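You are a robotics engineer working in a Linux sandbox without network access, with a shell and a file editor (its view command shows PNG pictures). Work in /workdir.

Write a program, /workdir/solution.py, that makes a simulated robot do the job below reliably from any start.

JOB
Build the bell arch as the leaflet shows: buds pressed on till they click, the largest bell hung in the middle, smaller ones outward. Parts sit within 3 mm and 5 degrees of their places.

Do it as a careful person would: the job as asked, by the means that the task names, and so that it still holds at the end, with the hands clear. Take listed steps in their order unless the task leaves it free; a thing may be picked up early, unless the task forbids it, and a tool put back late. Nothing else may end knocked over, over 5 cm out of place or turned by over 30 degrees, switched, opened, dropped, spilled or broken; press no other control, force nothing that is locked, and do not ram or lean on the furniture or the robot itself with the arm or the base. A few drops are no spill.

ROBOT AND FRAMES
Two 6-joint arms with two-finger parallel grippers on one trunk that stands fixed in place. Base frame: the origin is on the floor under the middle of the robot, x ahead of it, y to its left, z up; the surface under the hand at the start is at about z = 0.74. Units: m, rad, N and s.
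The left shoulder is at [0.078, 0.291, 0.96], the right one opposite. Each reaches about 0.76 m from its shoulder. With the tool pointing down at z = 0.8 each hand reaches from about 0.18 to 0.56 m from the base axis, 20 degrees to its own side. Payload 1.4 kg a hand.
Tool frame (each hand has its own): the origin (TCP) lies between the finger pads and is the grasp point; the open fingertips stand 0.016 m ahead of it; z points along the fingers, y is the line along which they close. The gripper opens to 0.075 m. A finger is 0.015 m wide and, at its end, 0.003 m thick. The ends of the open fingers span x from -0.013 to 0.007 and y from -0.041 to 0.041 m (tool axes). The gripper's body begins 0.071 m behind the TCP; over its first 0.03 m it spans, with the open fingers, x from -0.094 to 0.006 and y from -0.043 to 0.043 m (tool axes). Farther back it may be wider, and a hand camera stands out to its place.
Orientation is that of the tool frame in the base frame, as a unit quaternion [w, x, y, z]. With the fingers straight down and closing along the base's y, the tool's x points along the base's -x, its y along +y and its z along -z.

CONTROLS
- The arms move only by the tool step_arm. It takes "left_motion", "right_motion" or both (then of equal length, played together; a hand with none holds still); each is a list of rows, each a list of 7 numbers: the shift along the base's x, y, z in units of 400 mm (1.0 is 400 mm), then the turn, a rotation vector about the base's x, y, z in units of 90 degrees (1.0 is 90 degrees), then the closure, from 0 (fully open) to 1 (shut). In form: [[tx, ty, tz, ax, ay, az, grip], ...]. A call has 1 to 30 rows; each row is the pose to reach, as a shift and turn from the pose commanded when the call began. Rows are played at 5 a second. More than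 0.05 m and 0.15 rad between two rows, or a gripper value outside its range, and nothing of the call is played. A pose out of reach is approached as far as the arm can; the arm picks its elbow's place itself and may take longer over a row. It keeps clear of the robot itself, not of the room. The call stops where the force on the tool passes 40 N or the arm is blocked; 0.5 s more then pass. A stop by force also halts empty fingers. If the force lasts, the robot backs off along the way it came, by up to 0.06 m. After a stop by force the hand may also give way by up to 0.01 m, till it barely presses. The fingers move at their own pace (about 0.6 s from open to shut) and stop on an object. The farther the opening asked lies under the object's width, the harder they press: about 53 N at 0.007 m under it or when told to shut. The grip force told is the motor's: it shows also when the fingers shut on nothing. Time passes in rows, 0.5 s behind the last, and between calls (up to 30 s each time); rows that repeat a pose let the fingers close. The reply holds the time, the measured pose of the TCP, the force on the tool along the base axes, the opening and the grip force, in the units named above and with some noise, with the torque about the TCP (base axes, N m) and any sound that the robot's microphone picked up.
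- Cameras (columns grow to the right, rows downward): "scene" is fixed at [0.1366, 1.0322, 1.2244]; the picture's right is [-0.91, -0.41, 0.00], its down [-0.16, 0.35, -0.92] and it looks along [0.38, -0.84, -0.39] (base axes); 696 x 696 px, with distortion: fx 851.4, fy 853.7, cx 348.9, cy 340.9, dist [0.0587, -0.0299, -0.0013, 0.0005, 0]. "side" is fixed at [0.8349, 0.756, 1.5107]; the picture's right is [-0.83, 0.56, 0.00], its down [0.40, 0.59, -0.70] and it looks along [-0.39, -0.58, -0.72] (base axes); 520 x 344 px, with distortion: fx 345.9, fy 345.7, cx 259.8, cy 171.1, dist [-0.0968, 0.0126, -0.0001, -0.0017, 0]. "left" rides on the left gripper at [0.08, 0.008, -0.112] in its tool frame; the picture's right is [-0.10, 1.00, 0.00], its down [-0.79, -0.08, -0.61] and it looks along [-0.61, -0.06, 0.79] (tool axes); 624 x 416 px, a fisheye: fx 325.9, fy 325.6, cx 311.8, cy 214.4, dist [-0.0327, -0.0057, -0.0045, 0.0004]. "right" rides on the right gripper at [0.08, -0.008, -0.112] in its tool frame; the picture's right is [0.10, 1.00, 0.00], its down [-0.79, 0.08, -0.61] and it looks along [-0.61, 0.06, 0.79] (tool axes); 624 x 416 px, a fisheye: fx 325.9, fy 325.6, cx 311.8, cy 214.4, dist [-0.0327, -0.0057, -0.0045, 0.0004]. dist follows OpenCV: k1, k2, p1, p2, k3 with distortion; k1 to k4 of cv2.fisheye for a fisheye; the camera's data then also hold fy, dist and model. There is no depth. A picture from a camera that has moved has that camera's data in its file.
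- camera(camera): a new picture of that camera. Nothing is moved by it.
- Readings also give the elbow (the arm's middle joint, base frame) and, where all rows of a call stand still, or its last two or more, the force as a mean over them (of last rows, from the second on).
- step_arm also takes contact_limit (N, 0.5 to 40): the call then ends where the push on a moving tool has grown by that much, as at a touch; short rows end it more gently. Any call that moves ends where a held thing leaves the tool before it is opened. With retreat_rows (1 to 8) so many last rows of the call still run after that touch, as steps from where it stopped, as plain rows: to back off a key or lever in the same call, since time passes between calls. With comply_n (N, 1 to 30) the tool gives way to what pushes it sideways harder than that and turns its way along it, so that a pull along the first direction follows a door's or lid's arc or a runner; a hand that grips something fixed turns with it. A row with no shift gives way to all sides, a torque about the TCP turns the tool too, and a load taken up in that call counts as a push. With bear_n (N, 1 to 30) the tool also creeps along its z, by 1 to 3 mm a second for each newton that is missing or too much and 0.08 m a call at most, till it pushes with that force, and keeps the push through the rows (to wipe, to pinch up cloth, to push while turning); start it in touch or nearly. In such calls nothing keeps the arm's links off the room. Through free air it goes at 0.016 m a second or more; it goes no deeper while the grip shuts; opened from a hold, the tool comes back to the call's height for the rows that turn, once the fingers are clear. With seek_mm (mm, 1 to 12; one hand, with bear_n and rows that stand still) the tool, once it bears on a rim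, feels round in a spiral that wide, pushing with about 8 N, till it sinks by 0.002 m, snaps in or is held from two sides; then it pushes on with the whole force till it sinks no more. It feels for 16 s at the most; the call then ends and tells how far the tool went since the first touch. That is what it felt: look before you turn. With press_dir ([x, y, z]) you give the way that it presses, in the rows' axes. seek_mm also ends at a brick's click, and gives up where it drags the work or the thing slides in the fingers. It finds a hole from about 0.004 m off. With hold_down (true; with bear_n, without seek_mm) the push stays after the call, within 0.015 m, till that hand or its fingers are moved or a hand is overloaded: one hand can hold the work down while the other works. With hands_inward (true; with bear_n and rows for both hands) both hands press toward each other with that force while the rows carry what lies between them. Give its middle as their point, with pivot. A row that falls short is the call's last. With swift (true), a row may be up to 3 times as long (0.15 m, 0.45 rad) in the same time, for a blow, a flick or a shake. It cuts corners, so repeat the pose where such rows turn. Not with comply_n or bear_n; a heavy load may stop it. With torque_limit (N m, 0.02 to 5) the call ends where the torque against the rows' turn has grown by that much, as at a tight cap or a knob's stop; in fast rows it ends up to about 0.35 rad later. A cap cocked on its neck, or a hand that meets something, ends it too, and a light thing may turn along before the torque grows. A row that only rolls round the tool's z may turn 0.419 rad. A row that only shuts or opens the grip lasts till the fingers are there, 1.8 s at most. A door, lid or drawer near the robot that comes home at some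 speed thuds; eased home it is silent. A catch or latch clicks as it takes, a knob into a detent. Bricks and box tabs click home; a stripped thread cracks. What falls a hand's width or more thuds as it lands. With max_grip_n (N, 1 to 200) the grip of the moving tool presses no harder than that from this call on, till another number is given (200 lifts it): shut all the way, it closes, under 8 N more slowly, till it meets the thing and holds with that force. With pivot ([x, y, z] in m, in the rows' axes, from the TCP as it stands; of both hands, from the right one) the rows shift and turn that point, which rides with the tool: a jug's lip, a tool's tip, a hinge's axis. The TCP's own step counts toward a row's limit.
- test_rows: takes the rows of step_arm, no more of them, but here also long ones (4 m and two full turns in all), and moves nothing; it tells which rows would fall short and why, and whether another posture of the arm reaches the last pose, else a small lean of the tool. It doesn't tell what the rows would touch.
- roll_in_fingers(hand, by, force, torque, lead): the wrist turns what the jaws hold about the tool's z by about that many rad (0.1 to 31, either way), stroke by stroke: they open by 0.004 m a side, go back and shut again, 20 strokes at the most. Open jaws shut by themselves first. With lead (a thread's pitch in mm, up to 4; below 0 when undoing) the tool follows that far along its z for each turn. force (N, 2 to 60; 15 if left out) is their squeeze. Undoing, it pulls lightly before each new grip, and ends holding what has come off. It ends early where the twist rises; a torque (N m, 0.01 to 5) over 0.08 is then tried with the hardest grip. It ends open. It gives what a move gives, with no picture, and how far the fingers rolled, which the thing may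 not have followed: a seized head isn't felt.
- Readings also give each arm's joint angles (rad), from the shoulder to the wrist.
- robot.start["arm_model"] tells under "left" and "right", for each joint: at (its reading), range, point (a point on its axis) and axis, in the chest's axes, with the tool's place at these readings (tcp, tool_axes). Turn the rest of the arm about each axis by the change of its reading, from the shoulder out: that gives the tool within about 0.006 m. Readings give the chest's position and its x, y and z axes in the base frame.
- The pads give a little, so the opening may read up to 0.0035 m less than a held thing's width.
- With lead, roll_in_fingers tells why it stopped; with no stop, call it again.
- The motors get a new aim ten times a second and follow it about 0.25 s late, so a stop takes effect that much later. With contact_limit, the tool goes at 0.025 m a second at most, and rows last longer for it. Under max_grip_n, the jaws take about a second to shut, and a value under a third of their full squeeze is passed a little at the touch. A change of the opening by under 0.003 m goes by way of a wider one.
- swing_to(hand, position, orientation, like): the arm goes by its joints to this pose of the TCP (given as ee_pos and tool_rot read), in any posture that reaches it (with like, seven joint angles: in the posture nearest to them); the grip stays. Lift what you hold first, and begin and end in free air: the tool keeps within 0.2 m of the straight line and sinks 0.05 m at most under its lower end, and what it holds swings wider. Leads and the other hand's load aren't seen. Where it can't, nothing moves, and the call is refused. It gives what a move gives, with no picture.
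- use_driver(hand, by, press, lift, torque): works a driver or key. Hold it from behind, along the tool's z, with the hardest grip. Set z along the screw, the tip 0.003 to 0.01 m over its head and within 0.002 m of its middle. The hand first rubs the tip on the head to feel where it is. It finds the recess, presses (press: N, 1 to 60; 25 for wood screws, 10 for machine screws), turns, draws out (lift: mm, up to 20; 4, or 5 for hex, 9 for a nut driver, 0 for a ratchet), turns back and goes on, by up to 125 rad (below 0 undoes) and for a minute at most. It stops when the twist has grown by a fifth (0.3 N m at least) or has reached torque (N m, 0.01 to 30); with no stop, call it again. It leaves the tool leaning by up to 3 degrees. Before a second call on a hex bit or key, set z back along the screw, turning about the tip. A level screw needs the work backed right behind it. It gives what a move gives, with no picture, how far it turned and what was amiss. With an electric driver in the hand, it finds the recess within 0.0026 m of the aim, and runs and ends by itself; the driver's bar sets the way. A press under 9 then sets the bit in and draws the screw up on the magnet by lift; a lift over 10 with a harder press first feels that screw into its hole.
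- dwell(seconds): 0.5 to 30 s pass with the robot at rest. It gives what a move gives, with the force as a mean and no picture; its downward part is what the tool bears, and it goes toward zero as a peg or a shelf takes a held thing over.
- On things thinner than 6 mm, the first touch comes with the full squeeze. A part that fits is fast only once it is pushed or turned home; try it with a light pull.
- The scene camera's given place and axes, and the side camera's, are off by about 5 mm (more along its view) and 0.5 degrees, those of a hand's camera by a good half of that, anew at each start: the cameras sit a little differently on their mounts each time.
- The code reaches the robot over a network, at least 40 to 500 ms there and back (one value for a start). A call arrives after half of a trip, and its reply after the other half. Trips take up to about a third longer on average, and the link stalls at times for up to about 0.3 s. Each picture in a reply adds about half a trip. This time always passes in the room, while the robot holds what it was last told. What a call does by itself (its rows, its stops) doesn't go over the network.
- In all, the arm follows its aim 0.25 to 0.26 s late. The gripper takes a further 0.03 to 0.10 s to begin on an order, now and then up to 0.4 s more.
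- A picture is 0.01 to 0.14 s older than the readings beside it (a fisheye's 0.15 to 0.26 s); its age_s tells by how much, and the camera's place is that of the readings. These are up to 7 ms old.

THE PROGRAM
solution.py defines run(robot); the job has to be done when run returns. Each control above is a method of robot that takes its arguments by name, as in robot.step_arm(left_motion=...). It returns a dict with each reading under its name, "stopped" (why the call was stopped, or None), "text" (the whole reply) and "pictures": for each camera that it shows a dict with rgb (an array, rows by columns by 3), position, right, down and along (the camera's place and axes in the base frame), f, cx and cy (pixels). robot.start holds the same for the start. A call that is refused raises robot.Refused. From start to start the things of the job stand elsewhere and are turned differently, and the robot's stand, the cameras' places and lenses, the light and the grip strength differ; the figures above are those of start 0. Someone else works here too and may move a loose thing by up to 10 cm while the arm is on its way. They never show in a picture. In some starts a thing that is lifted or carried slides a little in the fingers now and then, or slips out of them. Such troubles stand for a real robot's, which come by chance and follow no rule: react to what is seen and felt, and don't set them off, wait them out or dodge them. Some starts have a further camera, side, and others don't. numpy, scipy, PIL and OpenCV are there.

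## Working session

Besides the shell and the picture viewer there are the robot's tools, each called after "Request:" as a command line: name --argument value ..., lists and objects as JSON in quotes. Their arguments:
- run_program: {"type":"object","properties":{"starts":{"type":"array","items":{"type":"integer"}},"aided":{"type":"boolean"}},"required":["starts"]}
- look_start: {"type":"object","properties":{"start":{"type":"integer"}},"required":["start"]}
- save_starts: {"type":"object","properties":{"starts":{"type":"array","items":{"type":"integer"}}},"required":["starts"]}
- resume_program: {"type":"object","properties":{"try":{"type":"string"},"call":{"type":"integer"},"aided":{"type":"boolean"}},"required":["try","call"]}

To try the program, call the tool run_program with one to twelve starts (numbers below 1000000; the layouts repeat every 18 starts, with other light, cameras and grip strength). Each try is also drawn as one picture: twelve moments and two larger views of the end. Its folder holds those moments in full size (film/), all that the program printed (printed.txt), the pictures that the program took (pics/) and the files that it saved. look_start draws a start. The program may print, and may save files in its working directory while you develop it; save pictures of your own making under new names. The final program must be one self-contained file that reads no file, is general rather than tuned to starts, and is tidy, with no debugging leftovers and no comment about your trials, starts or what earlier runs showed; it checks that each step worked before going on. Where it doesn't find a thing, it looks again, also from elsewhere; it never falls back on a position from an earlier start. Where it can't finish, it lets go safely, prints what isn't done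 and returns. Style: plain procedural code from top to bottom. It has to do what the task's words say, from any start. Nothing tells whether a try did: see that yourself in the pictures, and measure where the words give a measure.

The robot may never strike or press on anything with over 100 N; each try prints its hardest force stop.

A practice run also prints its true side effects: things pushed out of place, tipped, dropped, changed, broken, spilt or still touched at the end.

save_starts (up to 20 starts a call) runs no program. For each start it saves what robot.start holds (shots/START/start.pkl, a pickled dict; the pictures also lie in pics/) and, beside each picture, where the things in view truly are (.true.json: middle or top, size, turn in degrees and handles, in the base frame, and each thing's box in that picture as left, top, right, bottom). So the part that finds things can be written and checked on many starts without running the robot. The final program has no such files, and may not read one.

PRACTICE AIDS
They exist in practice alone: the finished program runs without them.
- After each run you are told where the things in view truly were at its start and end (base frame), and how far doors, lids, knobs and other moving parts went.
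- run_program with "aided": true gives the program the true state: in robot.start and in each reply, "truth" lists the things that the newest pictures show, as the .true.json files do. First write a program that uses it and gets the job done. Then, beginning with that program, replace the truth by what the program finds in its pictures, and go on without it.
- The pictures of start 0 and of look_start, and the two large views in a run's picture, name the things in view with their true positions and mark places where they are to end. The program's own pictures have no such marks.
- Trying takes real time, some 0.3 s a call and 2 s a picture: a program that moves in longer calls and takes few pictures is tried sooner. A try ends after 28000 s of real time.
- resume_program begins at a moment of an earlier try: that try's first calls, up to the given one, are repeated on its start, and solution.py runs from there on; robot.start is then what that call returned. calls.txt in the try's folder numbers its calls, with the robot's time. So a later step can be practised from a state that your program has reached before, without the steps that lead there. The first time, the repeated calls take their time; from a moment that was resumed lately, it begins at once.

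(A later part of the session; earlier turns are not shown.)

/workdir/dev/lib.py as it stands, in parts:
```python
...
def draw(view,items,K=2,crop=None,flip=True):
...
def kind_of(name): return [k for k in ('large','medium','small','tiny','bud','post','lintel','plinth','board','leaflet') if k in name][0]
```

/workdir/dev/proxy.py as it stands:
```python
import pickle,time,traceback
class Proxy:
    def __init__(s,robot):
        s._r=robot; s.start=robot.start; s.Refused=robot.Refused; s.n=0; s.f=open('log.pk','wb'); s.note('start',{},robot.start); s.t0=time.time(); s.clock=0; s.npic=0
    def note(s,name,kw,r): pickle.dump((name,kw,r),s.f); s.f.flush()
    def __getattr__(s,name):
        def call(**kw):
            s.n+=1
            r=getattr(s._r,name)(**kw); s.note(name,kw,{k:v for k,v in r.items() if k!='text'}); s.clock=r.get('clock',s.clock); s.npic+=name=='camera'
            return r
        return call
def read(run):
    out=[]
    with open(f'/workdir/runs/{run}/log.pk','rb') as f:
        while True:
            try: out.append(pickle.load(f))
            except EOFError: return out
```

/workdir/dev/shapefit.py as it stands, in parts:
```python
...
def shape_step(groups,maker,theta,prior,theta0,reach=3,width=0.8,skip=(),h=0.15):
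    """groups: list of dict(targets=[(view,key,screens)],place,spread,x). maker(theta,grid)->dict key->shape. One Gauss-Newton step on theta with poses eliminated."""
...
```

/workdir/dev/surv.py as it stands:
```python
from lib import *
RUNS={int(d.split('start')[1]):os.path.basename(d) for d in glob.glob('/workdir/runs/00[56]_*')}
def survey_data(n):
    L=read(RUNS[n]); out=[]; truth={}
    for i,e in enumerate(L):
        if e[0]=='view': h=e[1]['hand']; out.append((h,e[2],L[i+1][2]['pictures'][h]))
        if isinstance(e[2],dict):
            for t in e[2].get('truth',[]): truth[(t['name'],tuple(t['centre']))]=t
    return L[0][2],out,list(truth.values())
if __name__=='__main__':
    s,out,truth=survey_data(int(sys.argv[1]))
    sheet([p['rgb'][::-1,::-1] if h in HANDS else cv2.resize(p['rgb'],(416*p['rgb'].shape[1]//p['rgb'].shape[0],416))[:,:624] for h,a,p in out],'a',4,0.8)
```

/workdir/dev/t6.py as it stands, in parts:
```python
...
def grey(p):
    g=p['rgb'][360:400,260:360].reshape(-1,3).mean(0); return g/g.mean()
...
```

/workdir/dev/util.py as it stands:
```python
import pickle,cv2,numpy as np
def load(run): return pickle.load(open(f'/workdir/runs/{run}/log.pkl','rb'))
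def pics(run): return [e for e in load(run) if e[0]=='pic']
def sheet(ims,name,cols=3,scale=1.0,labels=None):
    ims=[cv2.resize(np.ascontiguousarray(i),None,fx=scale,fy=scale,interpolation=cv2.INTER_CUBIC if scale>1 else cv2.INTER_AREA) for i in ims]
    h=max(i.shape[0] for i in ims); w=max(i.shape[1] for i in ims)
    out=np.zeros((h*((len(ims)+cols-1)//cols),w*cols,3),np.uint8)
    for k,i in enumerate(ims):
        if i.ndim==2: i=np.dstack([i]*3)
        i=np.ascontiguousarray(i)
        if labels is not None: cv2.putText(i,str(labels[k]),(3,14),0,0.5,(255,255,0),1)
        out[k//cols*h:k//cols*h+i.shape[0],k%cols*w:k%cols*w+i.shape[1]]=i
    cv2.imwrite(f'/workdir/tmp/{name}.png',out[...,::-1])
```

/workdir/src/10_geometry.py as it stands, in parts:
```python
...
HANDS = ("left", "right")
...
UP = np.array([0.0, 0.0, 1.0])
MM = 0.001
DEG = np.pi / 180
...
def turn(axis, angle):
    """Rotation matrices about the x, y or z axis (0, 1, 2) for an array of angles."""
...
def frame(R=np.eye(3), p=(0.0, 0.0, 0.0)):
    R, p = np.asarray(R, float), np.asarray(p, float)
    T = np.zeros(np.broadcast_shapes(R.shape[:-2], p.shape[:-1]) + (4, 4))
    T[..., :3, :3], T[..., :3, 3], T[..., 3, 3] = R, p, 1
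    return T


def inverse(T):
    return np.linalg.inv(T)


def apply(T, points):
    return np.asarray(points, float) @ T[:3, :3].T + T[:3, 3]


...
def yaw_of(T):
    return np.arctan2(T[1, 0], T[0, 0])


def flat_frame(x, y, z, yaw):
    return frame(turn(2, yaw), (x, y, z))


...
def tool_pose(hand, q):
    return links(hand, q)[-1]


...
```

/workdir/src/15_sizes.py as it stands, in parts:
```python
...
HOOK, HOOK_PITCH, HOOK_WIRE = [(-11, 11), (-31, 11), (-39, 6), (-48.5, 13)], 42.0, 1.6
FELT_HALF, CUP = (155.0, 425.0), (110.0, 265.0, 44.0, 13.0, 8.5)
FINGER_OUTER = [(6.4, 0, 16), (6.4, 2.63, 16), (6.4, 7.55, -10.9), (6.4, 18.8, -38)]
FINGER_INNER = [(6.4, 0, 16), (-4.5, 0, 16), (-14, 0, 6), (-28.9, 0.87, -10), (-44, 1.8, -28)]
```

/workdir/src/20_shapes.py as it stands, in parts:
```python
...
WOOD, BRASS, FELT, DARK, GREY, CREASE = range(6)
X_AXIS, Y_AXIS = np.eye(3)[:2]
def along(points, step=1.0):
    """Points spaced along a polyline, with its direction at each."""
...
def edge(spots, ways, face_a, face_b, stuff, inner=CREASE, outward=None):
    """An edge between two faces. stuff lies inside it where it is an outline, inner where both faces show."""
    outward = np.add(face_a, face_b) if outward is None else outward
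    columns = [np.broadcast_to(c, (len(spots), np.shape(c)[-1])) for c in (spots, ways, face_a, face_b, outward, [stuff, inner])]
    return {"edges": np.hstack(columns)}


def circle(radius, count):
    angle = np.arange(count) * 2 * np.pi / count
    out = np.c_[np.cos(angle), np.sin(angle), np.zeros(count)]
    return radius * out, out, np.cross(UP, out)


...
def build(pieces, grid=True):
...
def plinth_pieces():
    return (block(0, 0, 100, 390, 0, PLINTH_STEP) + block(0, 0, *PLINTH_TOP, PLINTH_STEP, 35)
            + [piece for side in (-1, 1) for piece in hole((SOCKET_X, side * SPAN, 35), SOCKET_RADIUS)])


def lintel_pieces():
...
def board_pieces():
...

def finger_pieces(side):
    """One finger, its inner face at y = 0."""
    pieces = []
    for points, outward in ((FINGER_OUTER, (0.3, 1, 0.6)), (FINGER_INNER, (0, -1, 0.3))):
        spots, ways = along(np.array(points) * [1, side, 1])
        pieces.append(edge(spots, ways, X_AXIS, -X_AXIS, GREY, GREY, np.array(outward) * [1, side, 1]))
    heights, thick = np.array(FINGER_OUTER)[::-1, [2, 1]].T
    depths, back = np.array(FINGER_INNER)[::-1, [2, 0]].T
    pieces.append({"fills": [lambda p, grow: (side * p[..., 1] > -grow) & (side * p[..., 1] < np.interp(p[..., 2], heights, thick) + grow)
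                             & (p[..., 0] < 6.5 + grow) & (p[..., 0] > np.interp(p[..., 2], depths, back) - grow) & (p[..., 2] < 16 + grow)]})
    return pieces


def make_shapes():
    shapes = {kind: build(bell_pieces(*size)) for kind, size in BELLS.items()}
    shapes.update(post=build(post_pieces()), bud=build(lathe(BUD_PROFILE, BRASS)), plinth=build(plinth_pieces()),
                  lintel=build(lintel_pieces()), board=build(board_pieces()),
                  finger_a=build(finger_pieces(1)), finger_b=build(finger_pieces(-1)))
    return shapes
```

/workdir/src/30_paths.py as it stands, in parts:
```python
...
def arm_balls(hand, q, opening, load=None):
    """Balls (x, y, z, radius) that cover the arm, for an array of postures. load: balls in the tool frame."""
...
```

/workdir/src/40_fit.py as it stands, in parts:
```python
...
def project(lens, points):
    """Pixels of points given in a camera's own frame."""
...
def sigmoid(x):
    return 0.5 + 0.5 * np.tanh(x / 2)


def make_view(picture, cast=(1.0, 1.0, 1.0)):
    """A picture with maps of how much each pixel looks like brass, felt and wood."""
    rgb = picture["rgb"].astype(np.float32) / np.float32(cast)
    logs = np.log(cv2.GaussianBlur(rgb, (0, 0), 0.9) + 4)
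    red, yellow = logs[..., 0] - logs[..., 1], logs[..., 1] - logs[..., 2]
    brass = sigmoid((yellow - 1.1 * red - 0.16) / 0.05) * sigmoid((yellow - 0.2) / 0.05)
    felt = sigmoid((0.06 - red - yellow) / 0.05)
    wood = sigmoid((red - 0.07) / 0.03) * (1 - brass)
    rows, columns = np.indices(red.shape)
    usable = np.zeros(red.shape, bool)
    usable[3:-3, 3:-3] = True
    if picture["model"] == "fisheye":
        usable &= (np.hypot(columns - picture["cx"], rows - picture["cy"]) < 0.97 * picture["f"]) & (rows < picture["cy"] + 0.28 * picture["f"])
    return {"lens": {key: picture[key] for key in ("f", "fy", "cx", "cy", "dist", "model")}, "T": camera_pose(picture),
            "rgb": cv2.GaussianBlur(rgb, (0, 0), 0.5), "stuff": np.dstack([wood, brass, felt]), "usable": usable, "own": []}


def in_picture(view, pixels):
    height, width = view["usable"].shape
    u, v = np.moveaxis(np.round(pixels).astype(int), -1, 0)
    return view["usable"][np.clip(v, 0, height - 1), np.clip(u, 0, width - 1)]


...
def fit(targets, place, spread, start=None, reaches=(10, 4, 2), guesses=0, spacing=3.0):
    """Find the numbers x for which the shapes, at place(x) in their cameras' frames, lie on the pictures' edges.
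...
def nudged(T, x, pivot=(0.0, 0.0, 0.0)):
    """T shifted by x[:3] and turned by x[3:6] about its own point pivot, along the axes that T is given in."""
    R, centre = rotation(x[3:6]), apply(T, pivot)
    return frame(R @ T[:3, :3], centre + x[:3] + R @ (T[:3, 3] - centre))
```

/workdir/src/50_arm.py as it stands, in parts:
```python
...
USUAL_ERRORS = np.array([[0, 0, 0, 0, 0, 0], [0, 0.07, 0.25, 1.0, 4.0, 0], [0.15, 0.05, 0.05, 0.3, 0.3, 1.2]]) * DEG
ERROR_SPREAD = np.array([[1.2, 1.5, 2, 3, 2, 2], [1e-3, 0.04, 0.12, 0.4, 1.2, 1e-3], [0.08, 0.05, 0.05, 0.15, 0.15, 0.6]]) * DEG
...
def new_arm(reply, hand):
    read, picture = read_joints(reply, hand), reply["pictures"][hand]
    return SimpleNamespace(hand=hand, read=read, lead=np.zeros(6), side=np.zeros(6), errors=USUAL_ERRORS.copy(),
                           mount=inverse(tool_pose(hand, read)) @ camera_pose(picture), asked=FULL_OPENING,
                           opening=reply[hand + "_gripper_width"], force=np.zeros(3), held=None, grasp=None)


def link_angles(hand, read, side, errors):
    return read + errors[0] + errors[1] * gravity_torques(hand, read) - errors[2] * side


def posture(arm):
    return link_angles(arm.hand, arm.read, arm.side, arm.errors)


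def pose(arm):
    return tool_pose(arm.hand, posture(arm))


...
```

```bash
cd /workdir; python - <<'EOF'
s=open('src/20_shapes.py').read()
a=s.index('def finger_pieces'); b=s.index('def make_shapes')
s=s[:a]+'''def finger_pieces(side):
    """One finger, its inner face at y = 0."""
    pieces = []
    for points, outward in ((FINGER_OUTER, (0.3, 1, 0.6)), (FINGER_INNER, (0, -1, 0.3))):
        corners, outward = np.array(points) * [1, side, 1], np.array(outward) * [1, side, 1]
        pieces += [edge(*along(corners[:-2]), X_AXIS, -X_AXIS, GREY, GREY, outward), edge(*along(corners[-3:]), UP, UP, -1, -1)]
    heights, thick = np.array(FINGER_OUTER)[:0:-1, [2, 1]].T
    depths, back = np.array(FINGER_INNER)[:0:-1, [2, 0]].T
    pieces.append({"fills": [lambda p, grow: (side * p[..., 1] > -grow) & (side * p[..., 1] < np.interp(p[..., 2], heights, thick) + grow)
                             & (p[..., 0] < 6.4 + grow) & (p[..., 0] > np.interp(p[..., 2], depths, back) - grow) & (p[..., 2] < 16 + grow)]})
    return pieces


'''+s[b:]
open('src/20_shapes.py','w').write(s)
s=open('src/15_sizes.py').read()
s=s.replace("(6.4, 18.8, -38)]","(6.4, 18.8, -38), (6.4, 25, -50), (6.4, 25, -66)]").replace("(-44, 1.8, -28)]","(-44, 1.8, -28), (-92, 2, -48), (-92, 2, -66)]")
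s=s.replace("FELT_HALF, CUP","TABLE_TOP, FELT_TOP = 0.74, 0.758\nFELT_HALF, CUP")
open('src/15_sizes.py','w').write(s)
s=open('src/40_fit.py').read()
s=s.replace("felt = sigmoid((0.06 - red - yellow) / 0.05)","felt = sigmoid((-0.02 - red - yellow) / 0.04)")
s=s.replace('''"usable": usable, "own": []}''','''"usable": usable}''')
s=s.replace('''def in_picture(view, pixels):
    height, width = view["usable"].shape
    u, v = np.moveaxis(np.round(pixels).astype(int), -1, 0)
    return view["usable"][np.clip(v, 0, height - 1), np.clip(u, 0, width - 1)]''','''def pick(image, pixels):
    u, v = np.moveaxis(np.round(pixels).astype(int), -1, 0)
    return image[np.clip(v, 0, image.shape[0] - 1), np.clip(u, 0, image.shape[1] - 1)]


def in_picture(view, pixels):
    return pick(view["usable"], pixels)


def pixels_of(view, points):
    return project(view["lens"], apply(inverse(view["T"]), points))''')
open('src/40_fit.py','w').write(s)
s=open('src/50_arm.py').read()
s=s.replace('''    return SimpleNamespace(hand=hand, read=read, lead''','''    grey = picture["rgb"][360:400, 260:360].mean((0, 1))
    return SimpleNamespace(hand=hand, cast=grey / grey.mean(), read=read, lead''')
open('src/50_arm.py','w').write(s)
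EOF
cat > src/60_look.py <<'EOF'


# ---------------------------------------------------------------- looking, and finding the arms' errors

def other_arm(job, arm):
    return job.arms[HANDS[1 - HANDS.index(arm.hand)]]


def finger_places(mount, opening):
    return [inverse(mount) @ frame(p=(0, side * opening / 2, 0)) for side in (1, -1)]


def hand_view(job, arm, picture):
    """A hand's picture with the camera's true pose, the fingers that screen it, and the other arm masked out."""
    view = make_view(picture, arm.cast)
    view.update(hand=arm.hand, read=arm.read, side=arm.side, opening=arm.opening, T=pose(arm) @ arm.mount)
    view["fingers"] = list(zip((job.shapes["finger_a"], job.shapes["finger_b"]), finger_places(arm.mount, arm.opening)))
    other = other_arm(job, arm)
    centres, radii = arm_balls(other.hand, posture(other)[None], other.opening)
    mask = view["usable"].astype(np.uint8)
    for centre, radius in zip(apply(inverse(view["T"]), centres[0]), radii):
        if centre[2] > 0:
            size = 1.15 * picture["f"] * (radius + 0.008) / np.linalg.norm(centre)
            cv2.circle(mask, tuple(project(view["lens"], centre).astype(int).tolist()), int(size), 0, -1)
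    view["usable"] = mask > 0
    for shape, T in view["fingers"]:
        cv2.fillConvexPoly(mask, cv2.convexHull(project(view["lens"], apply(T, shape["edges"][:, :3])).astype(np.int32)), 0)
    view["clear"] = cv2.erode(mask, np.ones((7, 7), np.uint8)) > 0
    return view


def take_view(job, arm):
    return hand_view(job, arm, job.robot.camera(camera=arm.hand)["pictures"][arm.hand])


def calibrate_mount(job, arm, views):
    """Where the camera sits on the hand, from the outline of the fingers."""
    targets = [(view, shape, []) for view in views for shape, _ in view["fingers"]]
    found = fit(targets, lambda x: [T for view in views for T in finger_places(nudged(arm.mount, x), view["opening"])],
                [0.003] * 3 + [0.005] * 3, reaches=(18, 8, 4, 2, 2), guesses=400)
    arm.mount = nudged(arm.mount, found["x"])
    for view in views:
        view["fingers"] = [(shape, T) for (shape, _), T in zip(view["fingers"], finger_places(arm.mount, view["opening"]))]


GROUND_LOW, GROUND_CELL, GROUND_CELLS = np.array([0.1, -0.6]), 0.004, (190, 390)


def ground_points(height):
    x, y = GROUND_LOW[:, None, None] + GROUND_CELL * np.indices(GROUND_CELLS)
    return np.stack([x, y, np.broadcast_to(height, x.shape)], -1)


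def votes(views, points, value):
    """The mean of value(view) at these points over the views that show them, nearer views counting more, and its weight."""
    total, weight = np.zeros(points.shape[:-1]), np.zeros(points.shape[:-1])
    for view in views:
        pixels = pixels_of(view, points)
        share = pick(view["clear"], pixels) * np.minimum(0.4 / np.linalg.norm(points - view["T"][:3, 3], axis=-1), 1.0) ** 3
        total, weight = total + share * pick(value(view), pixels), weight + share
    return total / (weight + 0.05), weight


def best_rectangles(image, half, yaws, border=0.02):
    """For each yaw, the score and place of the rectangle that stands out most from its border in a ground map."""
    reach = int((np.hypot(*half) + border) / GROUND_CELL) + 2
    cells = np.moveaxis(np.indices((2 * reach + 1,) * 2) - reach, 0, -1) * GROUND_CELL
    results = []
    for yaw in yaws:
        out = (np.abs(cells @ turn(2, yaw)[:2, :2]) - half).max(-1)
        inside, ring = out < 0, (out >= 0) & (out < border)
        score = cv2.filter2D(image.astype(np.float32), -1, (inside / inside.sum() - ring / ring.sum()).astype(np.float32),
                             borderType=cv2.BORDER_CONSTANT)
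        spot = np.array(np.unravel_index(np.argmax(score), score.shape))
        results.append((score.max(), *(GROUND_LOW + GROUND_CELL * spot), yaw))
    return sorted(results, reverse=True)


def calibrate_arms(job, views):
    """The board's place and both arms' errors, from the outline of the felt in all views."""
    felt, _ = votes(views, ground_points(FELT_TOP), lambda view: view["stuff"][..., FELT])
    _, x0, y0, yaw0 = best_rectangles(felt, np.array(FELT_HALF) * MM, np.arange(-30, 31, 3) * DEG, 0.04)[0]

    def cameras(x):
        errors = dict(zip(HANDS, USUAL_ERRORS + x[3:].reshape(2, 3, 6)))
        return [tool_pose(v["hand"], link_angles(v["hand"], v["read"], v["side"], errors[v["hand"]])) @ job.arms[v["hand"]].mount
                for v in views]

    def board(x):
        return flat_frame(x0 + x[0], y0 + x[1], FELT_TOP, yaw0 + x[2])

    spread = np.r_[0.02, 0.02, 0.05, ERROR_SPREAD.ravel(), ERROR_SPREAD.ravel()]
    targets = [(view, job.shapes["board"], view["fingers"]) for view in views]
    found = fit(targets, lambda x: inverse(np.array(cameras(x))) @ board(x), spread, reaches=(60, 40, 20, 10, 5, 3), spacing=8.0)
    for hand, errors in zip(HANDS, USUAL_ERRORS + found["x"][3:].reshape(2, 3, 6)):
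        job.arms[hand].errors = errors
    for view, T in zip(views, cameras(found["x"])):
        view["T"] = T
    job.board = board(found["x"])
    return found["match"]
EOF
cd dev; cat >> surv.py <<'EOF'
def load_job(n,SH):
    s,out,truth=survey_data(n); job=SimpleNamespace(shapes=SH,arms={h:new_arm(s,h) for h in HANDS}); views=[]
    for h,arms,p in out:
        if h not in HANDS: continue
        for k in HANDS: job.arms[k].read,job.arms[k].side=arms[k].read,arms[k].side
        views.append(hand_view(job,job.arms[h],p))
    return job,views,truth
EOF
cat > t8.py <<'EOF'
from surv import *
SH=make_shapes(); cal={}
for n in sorted(RUNS):
    job,views,truth=load_job(n,SH); t0=time.time()
    for h in HANDS: calibrate_mount(job,job.arms[h],[v for v in views if v['hand']==h])
    t1=time.time(); m=calibrate_arms(job,views); b=[t for t in truth if 'board' in t['name']][0]
    print(n,f'{t1-t0:.1f} {time.time()-t1:.1f} {m:.2f}',(job.board[:2,3]-b['centre'][:2])*1000,round(yaw_of(job.board)/DEG-90-b['yaw'],1),job.arms['left'].errors[0]/DEG,job.arms['right'].errors[0]/DEG,job.arms['left'].errors[2,5]/DEG)
    cal[n]=(job.arms,job.board,[v['T'] for v in views])
    if n==7: sheet([draw(v,[(SH['board'],inverse(v['T'])@job.board,v['fingers'])],2) for v in views[:14:3]+views[8:9]],'a',2,.8)
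pickle.dump(cal,open('../tmp/cal.pkl','wb'))
EOF
python t8.py
```

```text
0 0.3 1.1 0.55 [-15.99   8.52] 0.7 [ 1.02 -0.14 -2.25  4.2  -0.96 -2.68] [ 0.12 -0.8  -1.57  1.99  1.42 -0.61] -0.06812359571124685
1 0.3 1.1 0.61 [6.59 0.31] -0.3 [-0.77 -0.42 -1.98 -0.94  1.66  0.02] [-0.33 -1.64 -1.16 -1.72 -0.56 -4.08] 0.09736647605523961
2 0.3 1.1 0.54 [-6.03 12.6 ] 2.3 [ 1.85  0.62 -2.12  2.83  0.55 -0.59] [ 1.85 -0.4  -2.44 -2.43  0.78  2.35] 0.13679609802412412
3 0.3 1.0 0.55 [ 8.17 -3.39] -0.9 [-0.23  3.04 -5.8   1.11 -1.8   2.05] [-0.49  1.55 -3.92  0.37  0.78 -0.76] 0.18537586615402576
4 0.3 1.1 0.61 [-5.71  8.08] 1.0 [ 1.5   0.58 -3.5   3.25 -1.4  -0.91] [ 1.08 -0.05 -2.93  0.49 -0.91 -2.51] 0.015573690273954253
5 0.3 1.1 0.55 [-1.73 -5.86] -1.2 [-0.76  0.84 -1.98  1.    0.41  1.78] [-1.04 -0.44 -1.8   1.59  1.13 -1.72] 0.22181450573187264
6 0.3 1.1 0.62 [ 25.42 -22.55] -2.7 [-2.74  1.02 -4.62 -5.64 -0.63  3.54] [-3.38  0.17 -3.83  0.81  0.27  0.99] 0.2446100086918534
7 0.3 1.2 0.55 [0.86 0.67] 0.8 [ 0.99  0.92 -4.35  2.24 -1.93  1.89] [ 0.72  0.31 -3.72  1.06 -1.3   0.26] 0.06151683941653631
8 0.3 1.0 0.62 [-2.41  8.16] 1.3 [ 1.84 -0.94 -2.72  1.61  0.23 -1.07] [ 2.06 -0.95 -2.6  -2.52 -1.   -1.53] 0.05966567854811187
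11 0.3 1.1 0.57 [-7.93  1.47] -0.4 [ 0.19  0.21 -2.89  2.73 -0.18 -2.98] [-0.92  0.28 -3.27  3.13  1.99 -4.07] 0.18852823400811622
12 0.3 1.1 0.55 [-8.47 23.52] 3.1 [ 3.69  0.63 -2.13  4.38 -1.67 -1.15] [ 3.75 -1.45 -0.76 -4.99 -0.54  0.38] 0.16360061383200097
13 0.3 1.1 0.58 [-4.96 -3.09] -0.4 [-0.04  0.13 -1.71  1.98 -0.87  1.92] [-0.84  0.13 -3.81  3.31  1.48  1.31] 0.063567553911128
14 0.3 1.1 0.41 [-8.91 -6.81] -0.7 [-0.54 -0.69 -1.35  1.85 -0.94 -1.77] [-0.67 -0.73 -0.07  3.53 -0.48 -1.76] -0.04925883253678294
16 0.3 1.0 0.63 [-6.24 -1.39] -0.2 [ 0.24 -1.18 -2.65  1.53 -0.26 -2.31] [-0.35  0.28 -2.92  1.97  0.51  3.65] 0.12888987305725438
17 0.3 1.0 0.57 [-14.59  -1.42] -0.6 [-0.21 -1.05 -1.51  2.66  0.44 -1.31] [-0.5   0.01 -1.44  2.71  0.71  2.52] -0.02241119949070196
```

```bash
cd /workdir/dev; cat an2.py; python an2.py 2>&1 | tail -40
```

```text
import sys,pickle
from util import *; from cam import *; from kin import *
from scipy.optimize import least_squares
np.set_printoptions(precision=2,suppress=True,linewidth=170)
def frames(hand,q):
    A=rz(q[0]); p0=np.array([0.06,0.3*SIGN[hand],0.96]); p1=p0+A@[0.02,0,0]
    p2=p1+A@ry(q[1])@[0,0,0.264]
    p3=p2+A@ry(q[1]+q[2]-np.pi/2)@[0.245,0,0.06]
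    B=A@ry(q[1]+q[2]+q[3]-np.pi); w=p3+B@[0,0,-0.074]
    R=B@rx(q[4])@rz(q[5])@DOWN
    return np.array([p0,p1,p2,p3,w,w]),np.array([A[:,2],A[:,1],A[:,1],A[:,1],B[:,0],-R[:,2]]),R
def grav(hand,q):
    P,A,R=frames(hand,q)
    ms=[(1.2,(P[1]+P[2])/2,1),(1.0,(P[2]+P[3])/2,2),(0.45,(P[3]+P[4])/2,3),(0.4,P[4]+R@[0,0,0.02],4),(0.7,P[4]+R@[0.0,0,0.08],5)]
    return np.array([sum(A[j]@np.cross(c-P[j],[0,0,-9.81*m]) for m,c,k in ms if k>=j) for j in range(6)])
if __name__=='__main__':
 for name in sys.argv[1:]:
    L=load(name); P=[];dirs=[];last={}
    for e in L:
        if e[0]=='move':
            h=e[1]; q=joints(h,e[3][h+'_joint angles']); last[h]=(q,np.sign(q-last[h][0]) if h in last else np.zeros(6), (q if ik(h,*e[2]) is None else ik(h,*e[2]))-q)
        if e[0]=='pic' and e[1] in SIGN: P.append(e); dirs.append(last[e[1]])
    B=pickle.load(open(f'/workdir/tmp/ba_{name}.pkl','rb')); C,R,C0,R0,e,ci=[B[k] for k in ('C','R','C0','R0','e','ci')]
    good=np.bincount(ci[e<1.5])>70
    mount={}
    for h in SIGN:
        m=[(pose(en[3],h)[1].T@(C0[k]-pose(en[3],h)[0]),pose(en[3],h)[1].T@R0[k]) for k,en in enumerate(P) if en[1]==h]
        mount[h]=(np.median([a for a,b in m],0),orth(np.median([b for a,b in m],0))); print(h,mount[h][0]*1000,np.std([a for a,b in m],0)*1000)
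    Q=[ik(en[1],C0[k]-R0[k]@mount[en[1]][1].T@mount[en[1]][0],R0[k]@mount[en[1]][1].T) for k,en in enumerate(P)]
    G=[grav(en[1],Q[k]) for k,en in enumerate(P)]
    for use in ['','g','gb','gbd']:
        def res(x,show=False):
            out=[]; RS=Rot.from_rotvec(x[:3]).as_matrix(); 
            for k,en in enumerate(P):
                if not good[k]: continue
                h=en[1]; y=x[7:37] if h=='left' else x[37:67]
                q=Q[k]+y[:6]+('g' in use)*y[12:18]*G[k]+('b' in use)*y[18:24]*np.tanh(G[k]/0.03)+('d' in use)*y[24:30]*dirs[k][1]
                p,Rt=fk(h,q); c=p+Rt@(mount[h][0]+y[6:9]); Rc=Rt@Rot.from_rotvec(y[9:12]).as_matrix()@mount[h][1]
                cb=(1+x[6])*RS@(C[k]-[0.4,0,0.9])+[0.4,0,0.9]+x[3:6]
                out.append(np.r_[(cb-c)*1000,np.degrees(Rt.T@Rot.from_matrix(RS@R[k]@Rc.T).as_rotvec())*4])
            if show: return np.array(out)
            pr=np.tile(np.r_[[1/0.03]*6,[1/0.003]*3,[1/0.005]*3,[1/0.03]*18],2)*0.3
            return np.r_[np.ravel(out),pr*x[7:]]
        s=least_squares(res,np.zeros(67),x_scale=0.01,max_nfev=6); r=res(s.x,True)
        print(name,use,'rms',np.sqrt((r**2).mean(0))/[1,1,1,4,4,4],'scale',s.x[6])
        for y in (s.x[7:37],s.x[37:67]):
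            print('   off',np.degrees(y[:6]),'mount',y[6:9]*1000,np.degrees(y[9:12]),*([ 'g',np.degrees(y[12:18])] if 'g' in use else []),*([ 'b',np.degrees(y[18:24])] if 'b' in use else []),*([ 'd',np.degrees(y[24:30])] if 'd' in use else []))
    print('cmd-meas by direction (deg)'); 
    for h in SIGN:
        D=np.array([d[2] for d,en in zip(dirs,P) if en[1]==h]); Sg=np.array([d[1] for d,en in zip(dirs,P) if en[1]==h])
        for s in (1,-1): print(h,s,np.degrees([D[Sg[:,j]==s,j].mean() for j in range(6)]),np.degrees([D[Sg[:,j]==s,j].std() for j in range(6)]))
```

View /workdir/tmp/a.png

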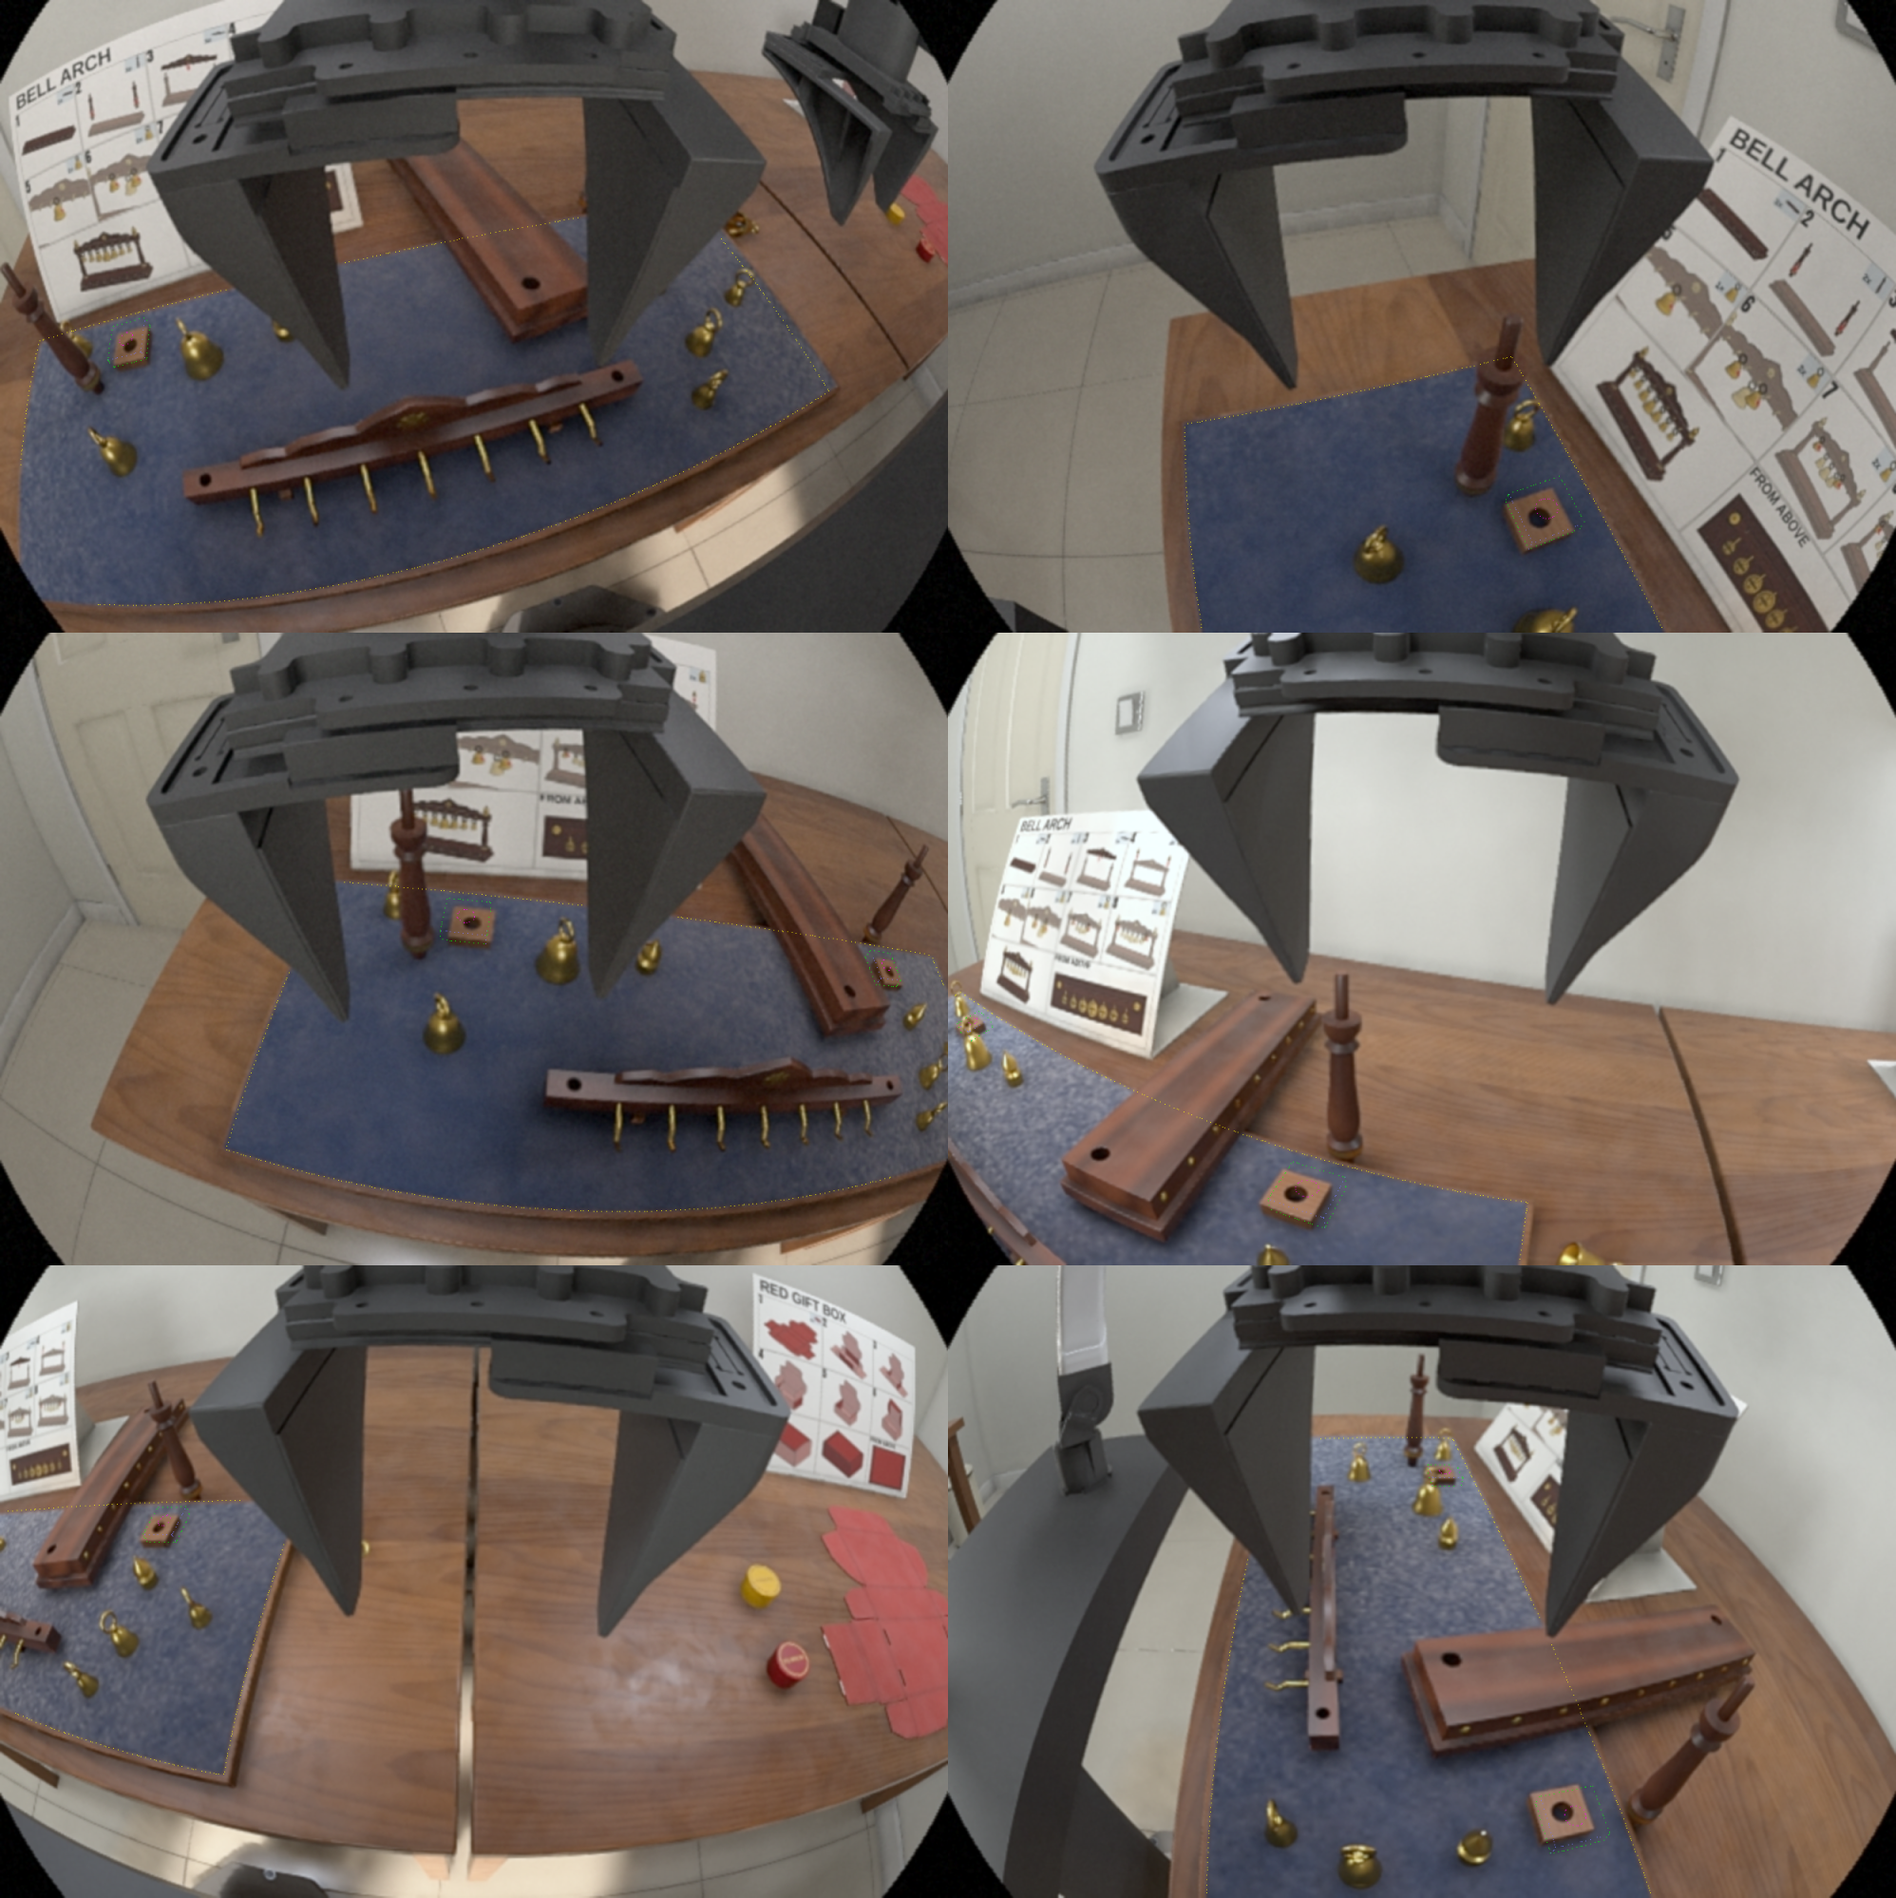

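```bash
cd /workdir/dev; cat > t9.py <<'EOF'
from surv import *
ims=[]
for n,k in [(6,0),(13,2),(5,1),(4,1)]:
    s,out,truth=survey_data(n); h,a,p=out[k]; t=[t for t in truth if t['name']=='lintel'][0]
    im=(255*(p['rgb']/255.)**0.6).astype(np.uint8)[::-1,::-1]
    ims.append(im[170:416,100:540] if k!=1 else im[170:416,184:624])
s=pickle.load(open('../shots/0/start.pkl','rb')); ims.append((255*(s['pictures']['scene']['rgb']/255.)**0.6).astype(np.uint8)[290:536,200:640])
s=pickle.load(open('../shots/4/start.pkl','rb')); ims.append((255*(s['pictures']['scene']['rgb']/255.)**0.6).astype(np.uint8)[290:536,100:540])
sheet(ims,'a',2,2.2)
EOF
python t9.py
```

```text
(no output)
```

View /workdir/tmp/a.png

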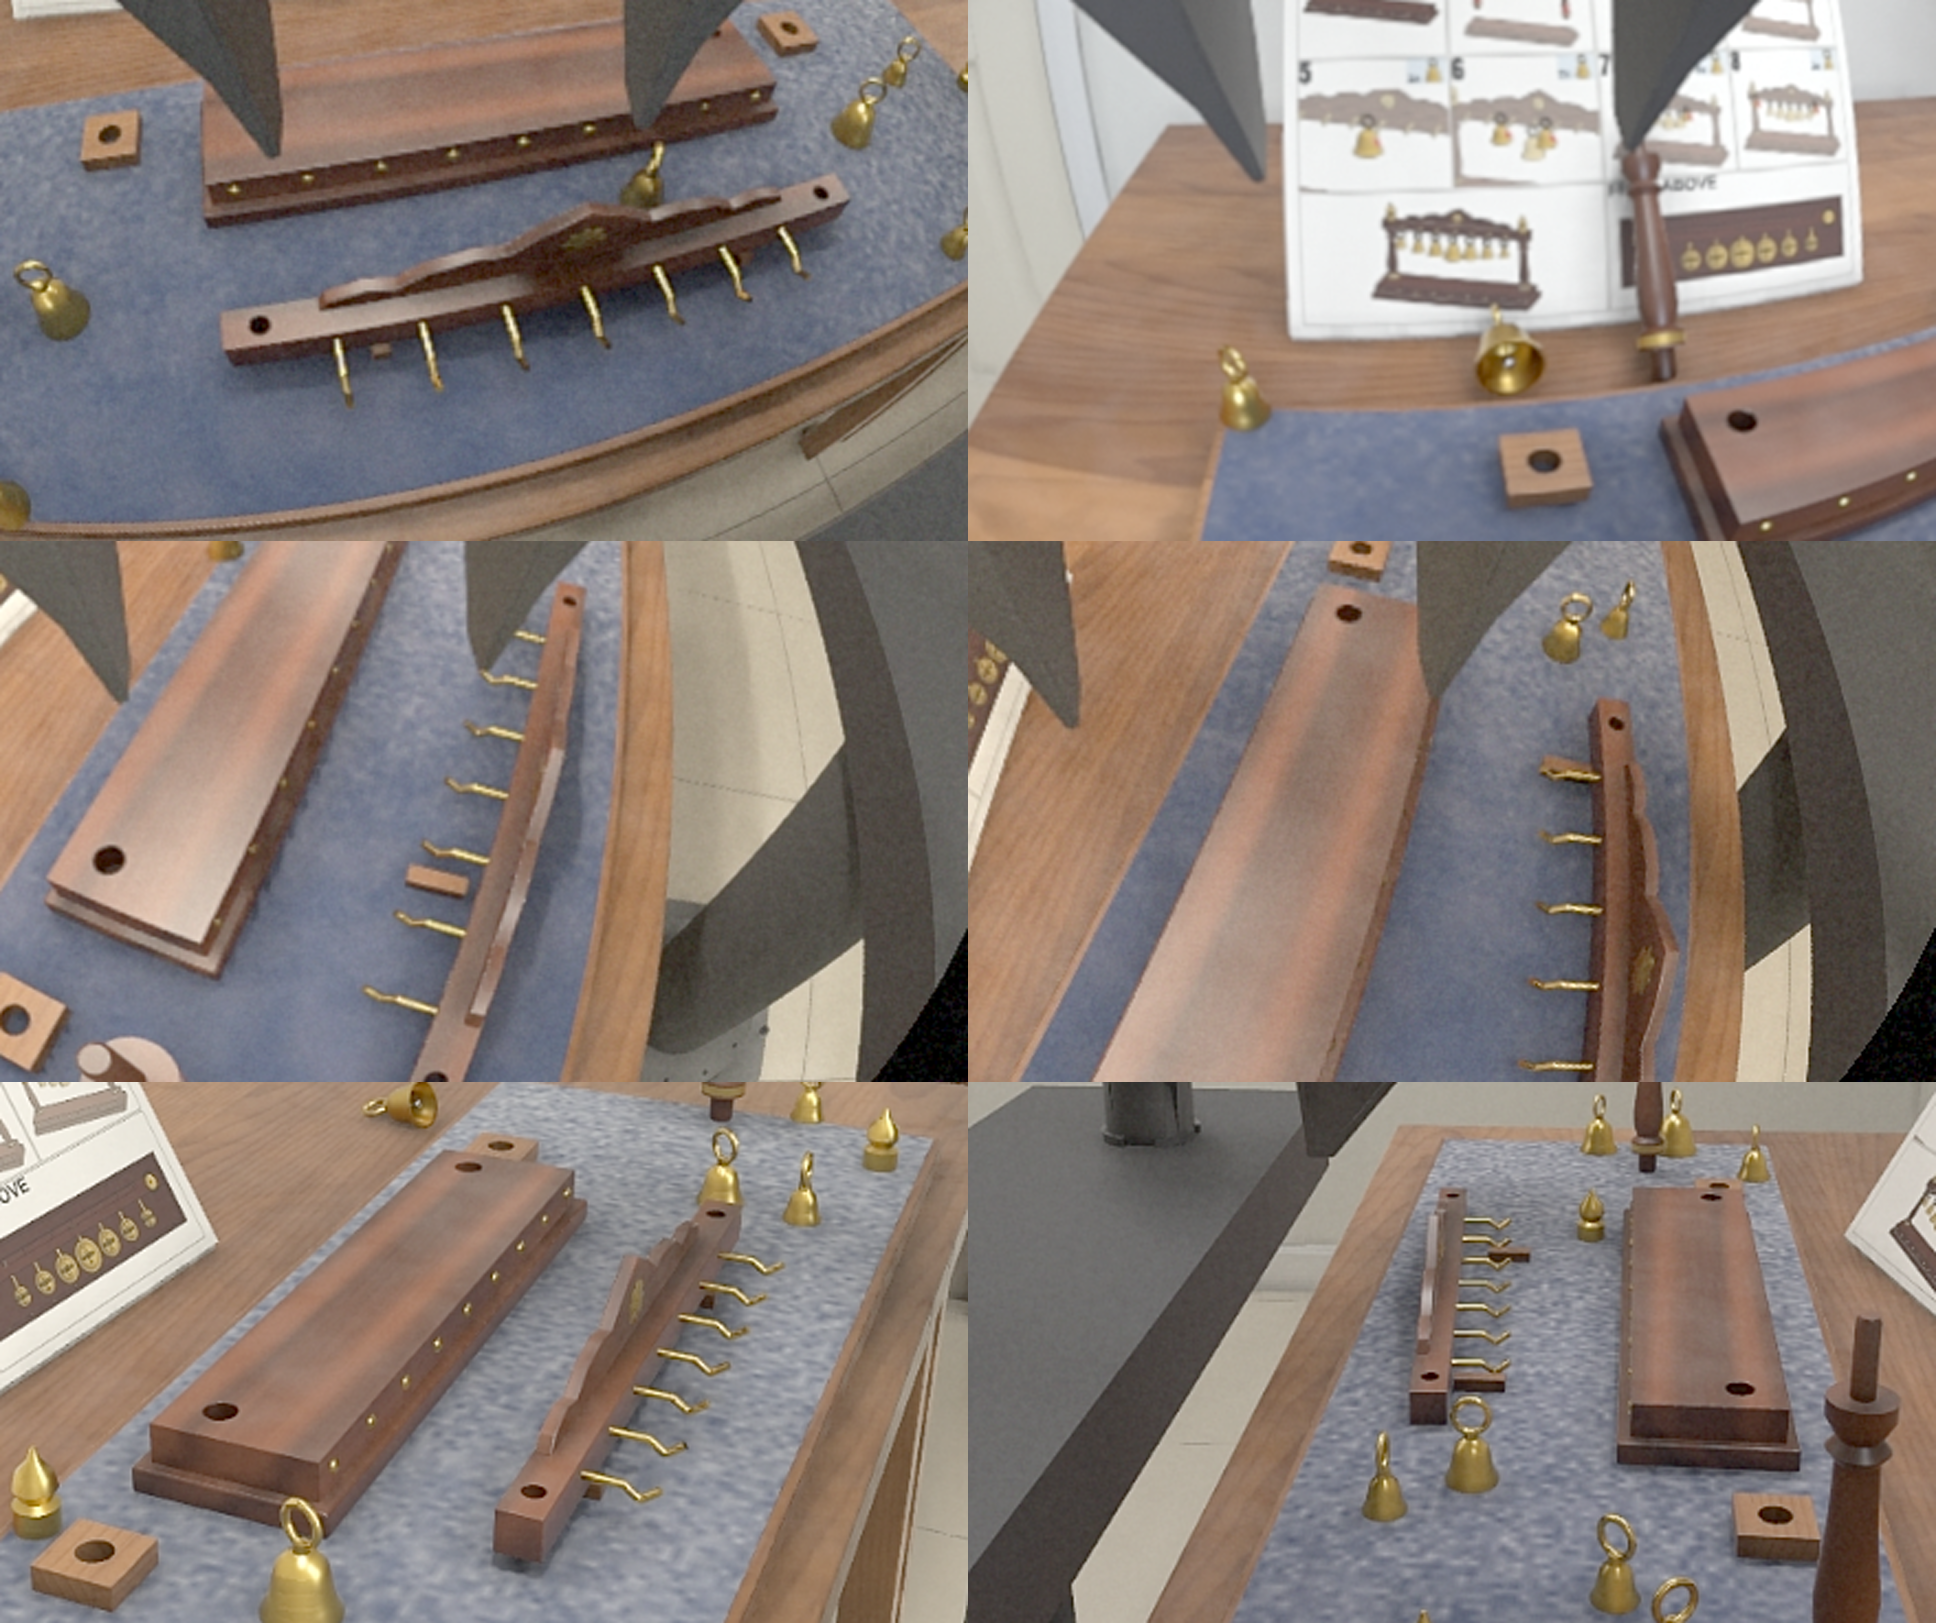

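```bash
cd /workdir/dev; cat > t10.py <<'EOF'
from shapefit import *
from surv import *
import lib
cal=pickle.load(open('../tmp/cal.pkl','rb'))
YS=[0,10,20,30,40,52,64,76,88,100,112,124]
def maker(t,grid):
    lib.FELT_HALF=tuple(t[0:2]); lib.CUP=tuple(t[2:7])
    lib.PLINTH_STEP,lib.PLINTH_TOP,lib.SOCKET_X,lib.SOCKET_RADIUS,lib.SPAN=t[7],tuple(t[8:10]),t[10],t[11],t[12]
    lib.BAR,lib.BORE_RADIUS,lib.CREST_X=tuple(t[13:15]),t[15],tuple(t[16:18])
    lib.HOOK=[(-t[13]/2,t[18]),(t[19],t[18]),(t[20],t[21]),(t[22],t[23])]; lib.HOOK_PITCH,lib.HOOK_WIRE=t[24:26]
    lib.CREST=list(zip(YS+[t[26]],t[27:40]))
    return dict(board=build(board_pieces(),grid),plinth=build(plinth_pieces(),grid),lintel=build(lintel_pieces(),grid))
t0=np.array([155,425,107,262,36,13,8.3, 12,88,378,20,8,165, 22,22,6,2,9, 11,-31,-39,6,-48.5,13,42,1.6, 132, 64,59,55,50,45,46,44,40,36,36,34,31,27.])
prior=np.array([.3,.3,3,3,3,.2,1, 2,2,2,2,1,2, 2,2,1,3,3, 3,3,3,3,2,3,1,.5, 4,.3]+[3]*12)
S=maker(t0,True); SH=make_shapes(); groups=[]
for n in [0,1,4,5,6,8,13,17]:
    job,views,truth=load_job(n,SH); arms,B,Ts=cal[n]; tr={kind_of(t['name']):t for t in truth}
    def tf(t,z): return flat_frame(*t['centre'][:2],z,(t['yaw']+90)*DEG)
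    B0=tf(tr['board'],.758); P0=tf(tr['plinth'],.758); L0=tf(tr['lintel'],tr['lintel']['foot_top_z'][0])@frame(p=(0.0195,0,0))
    keep=[0,1,4,6,7,8,13]; views=[views[k] for k in keep]; Ts=[B0@inverse(B)@Ts[k] for k in keep]
    for v in views: v['fingers']=[(s,T) for (s,_),T in zip(v['fingers'],finger_places(arms[v['hand']].mount,.075))]
    def place(x,Ts=Ts,B0=B0,P0=P0,L0=L0):
        O=[B0,nudged(P0,np.r_[x[0:2],0,0,0,x[2]]),nudged(L0,np.r_[x[3:6],0,x[6:8]])]
        return [C@o for k,T in enumerate(Ts) for C in [inverse(nudged(T,x[8+6*k:14+6*k]))] for o in O]
    P=place(np.zeros(8+6*len(Ts))); tg=[]
    for k,v in enumerate(views):
        tg+=[(v,'board',v['fingers']+[(S['plinth'],P[3*k+1]),(S['lintel'],P[3*k+2])]),(v,'plinth',v['fingers']+[(S['lintel'],P[3*k+2])]),(v,'lintel',v['fingers']+[(S['plinth'],P[3*k+1])])]
    G=dict(targets=tg,place=place,spread=[.001,.001,.005,.002,.001,.0005,.005,.005]+([.005]*3+[.015]*3)*len(Ts),x=None)
    G['x']=fit([(v,S[k],sc) for v,k,sc in tg],place,G['spread'],reaches=(10,6,4))['x']; groups.append(G)
t=t0.copy()
for reach,width in [(6,2.5),(5,1.8),(4,1.2),(3,1),(3,.8),(3,.8)]:
    t,m,sd=shape_step(groups,maker,t,prior,t0,reach,width); print(m,flush=True)
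print(t,sd,sep='\n'); S=maker(t,True); print(np.array([G['x'][:8] for G in groups])*1000)
ims=[]
for G,k in [(groups[4],0),(groups[3],1)]:
    P=G['place'](G['x']); ims.append(draw(G['targets'][3*k][0],[(S[G['targets'][i][1]],P[i],G['targets'][i][2]) for i in range(3*k,3*k+3)],4)[700:1664,400:2300])
sheet(ims,'a',1)
EOF
time python t10.py
```

```text
0.5837072129993854
0.6426034389294591
0.6733209686679344
0.6938648389174883
0.6964297931461096
0.6959777282295017
[154.73 426.58 101.17 261.39  40.21  12.33   7.8   12.95  86.   377.35  18.05   7.36 165.75  22.3   21.19   4.68   2.5   10.2   13.95 -28.88 -38.57   8.69 -48.03  14.51
  43.18   2.06 134.16  63.11  57.36  53.24  46.53  40.46  42.33  41.6   40.07  34.15  30.73  33.69  30.94  25.04]
[0.04 0.09 0.06 0.06 0.06 0.07 0.06 0.05 0.05 0.09 0.08 0.05 0.06 0.04 0.09 0.05 0.03 0.04 0.11 0.25 0.17 0.14 1.85 1.16 0.01 0.02 0.13 0.21 0.25 0.24 0.25 0.24 0.26
 0.27 0.24 0.24 0.27 0.27 0.25 0.36]
[[  0.61   0.02  -0.65   0.49   0.06   1.28 -10.53   0.11]
 [  0.18  -0.2   -0.36  -0.12  -0.45   0.66   0.39  -1.19]
 [  0.73  -0.32  -0.06  -0.33   0.34   0.92   6.52  -5.14]
 [  0.95  -0.13  -0.58  -1.1    0.32   1.35   7.19   3.53]
 [  0.77  -0.22  -0.23   0.39   0.64   1.12  -2.09   0.03]
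 [  0.78   0.27  -0.07  -0.39  -0.05   0.82  -5.62   0.33]
 [  0.69   0.06  -0.07  -0.56   0.21   1.13  -7.27   0.37]
 [  1.01   0.99   0.06   0.88   0.23   1.11  -8.87   0.54]]
real	1m21.249s
user	1m20.472s
sys	0m0.744s
```

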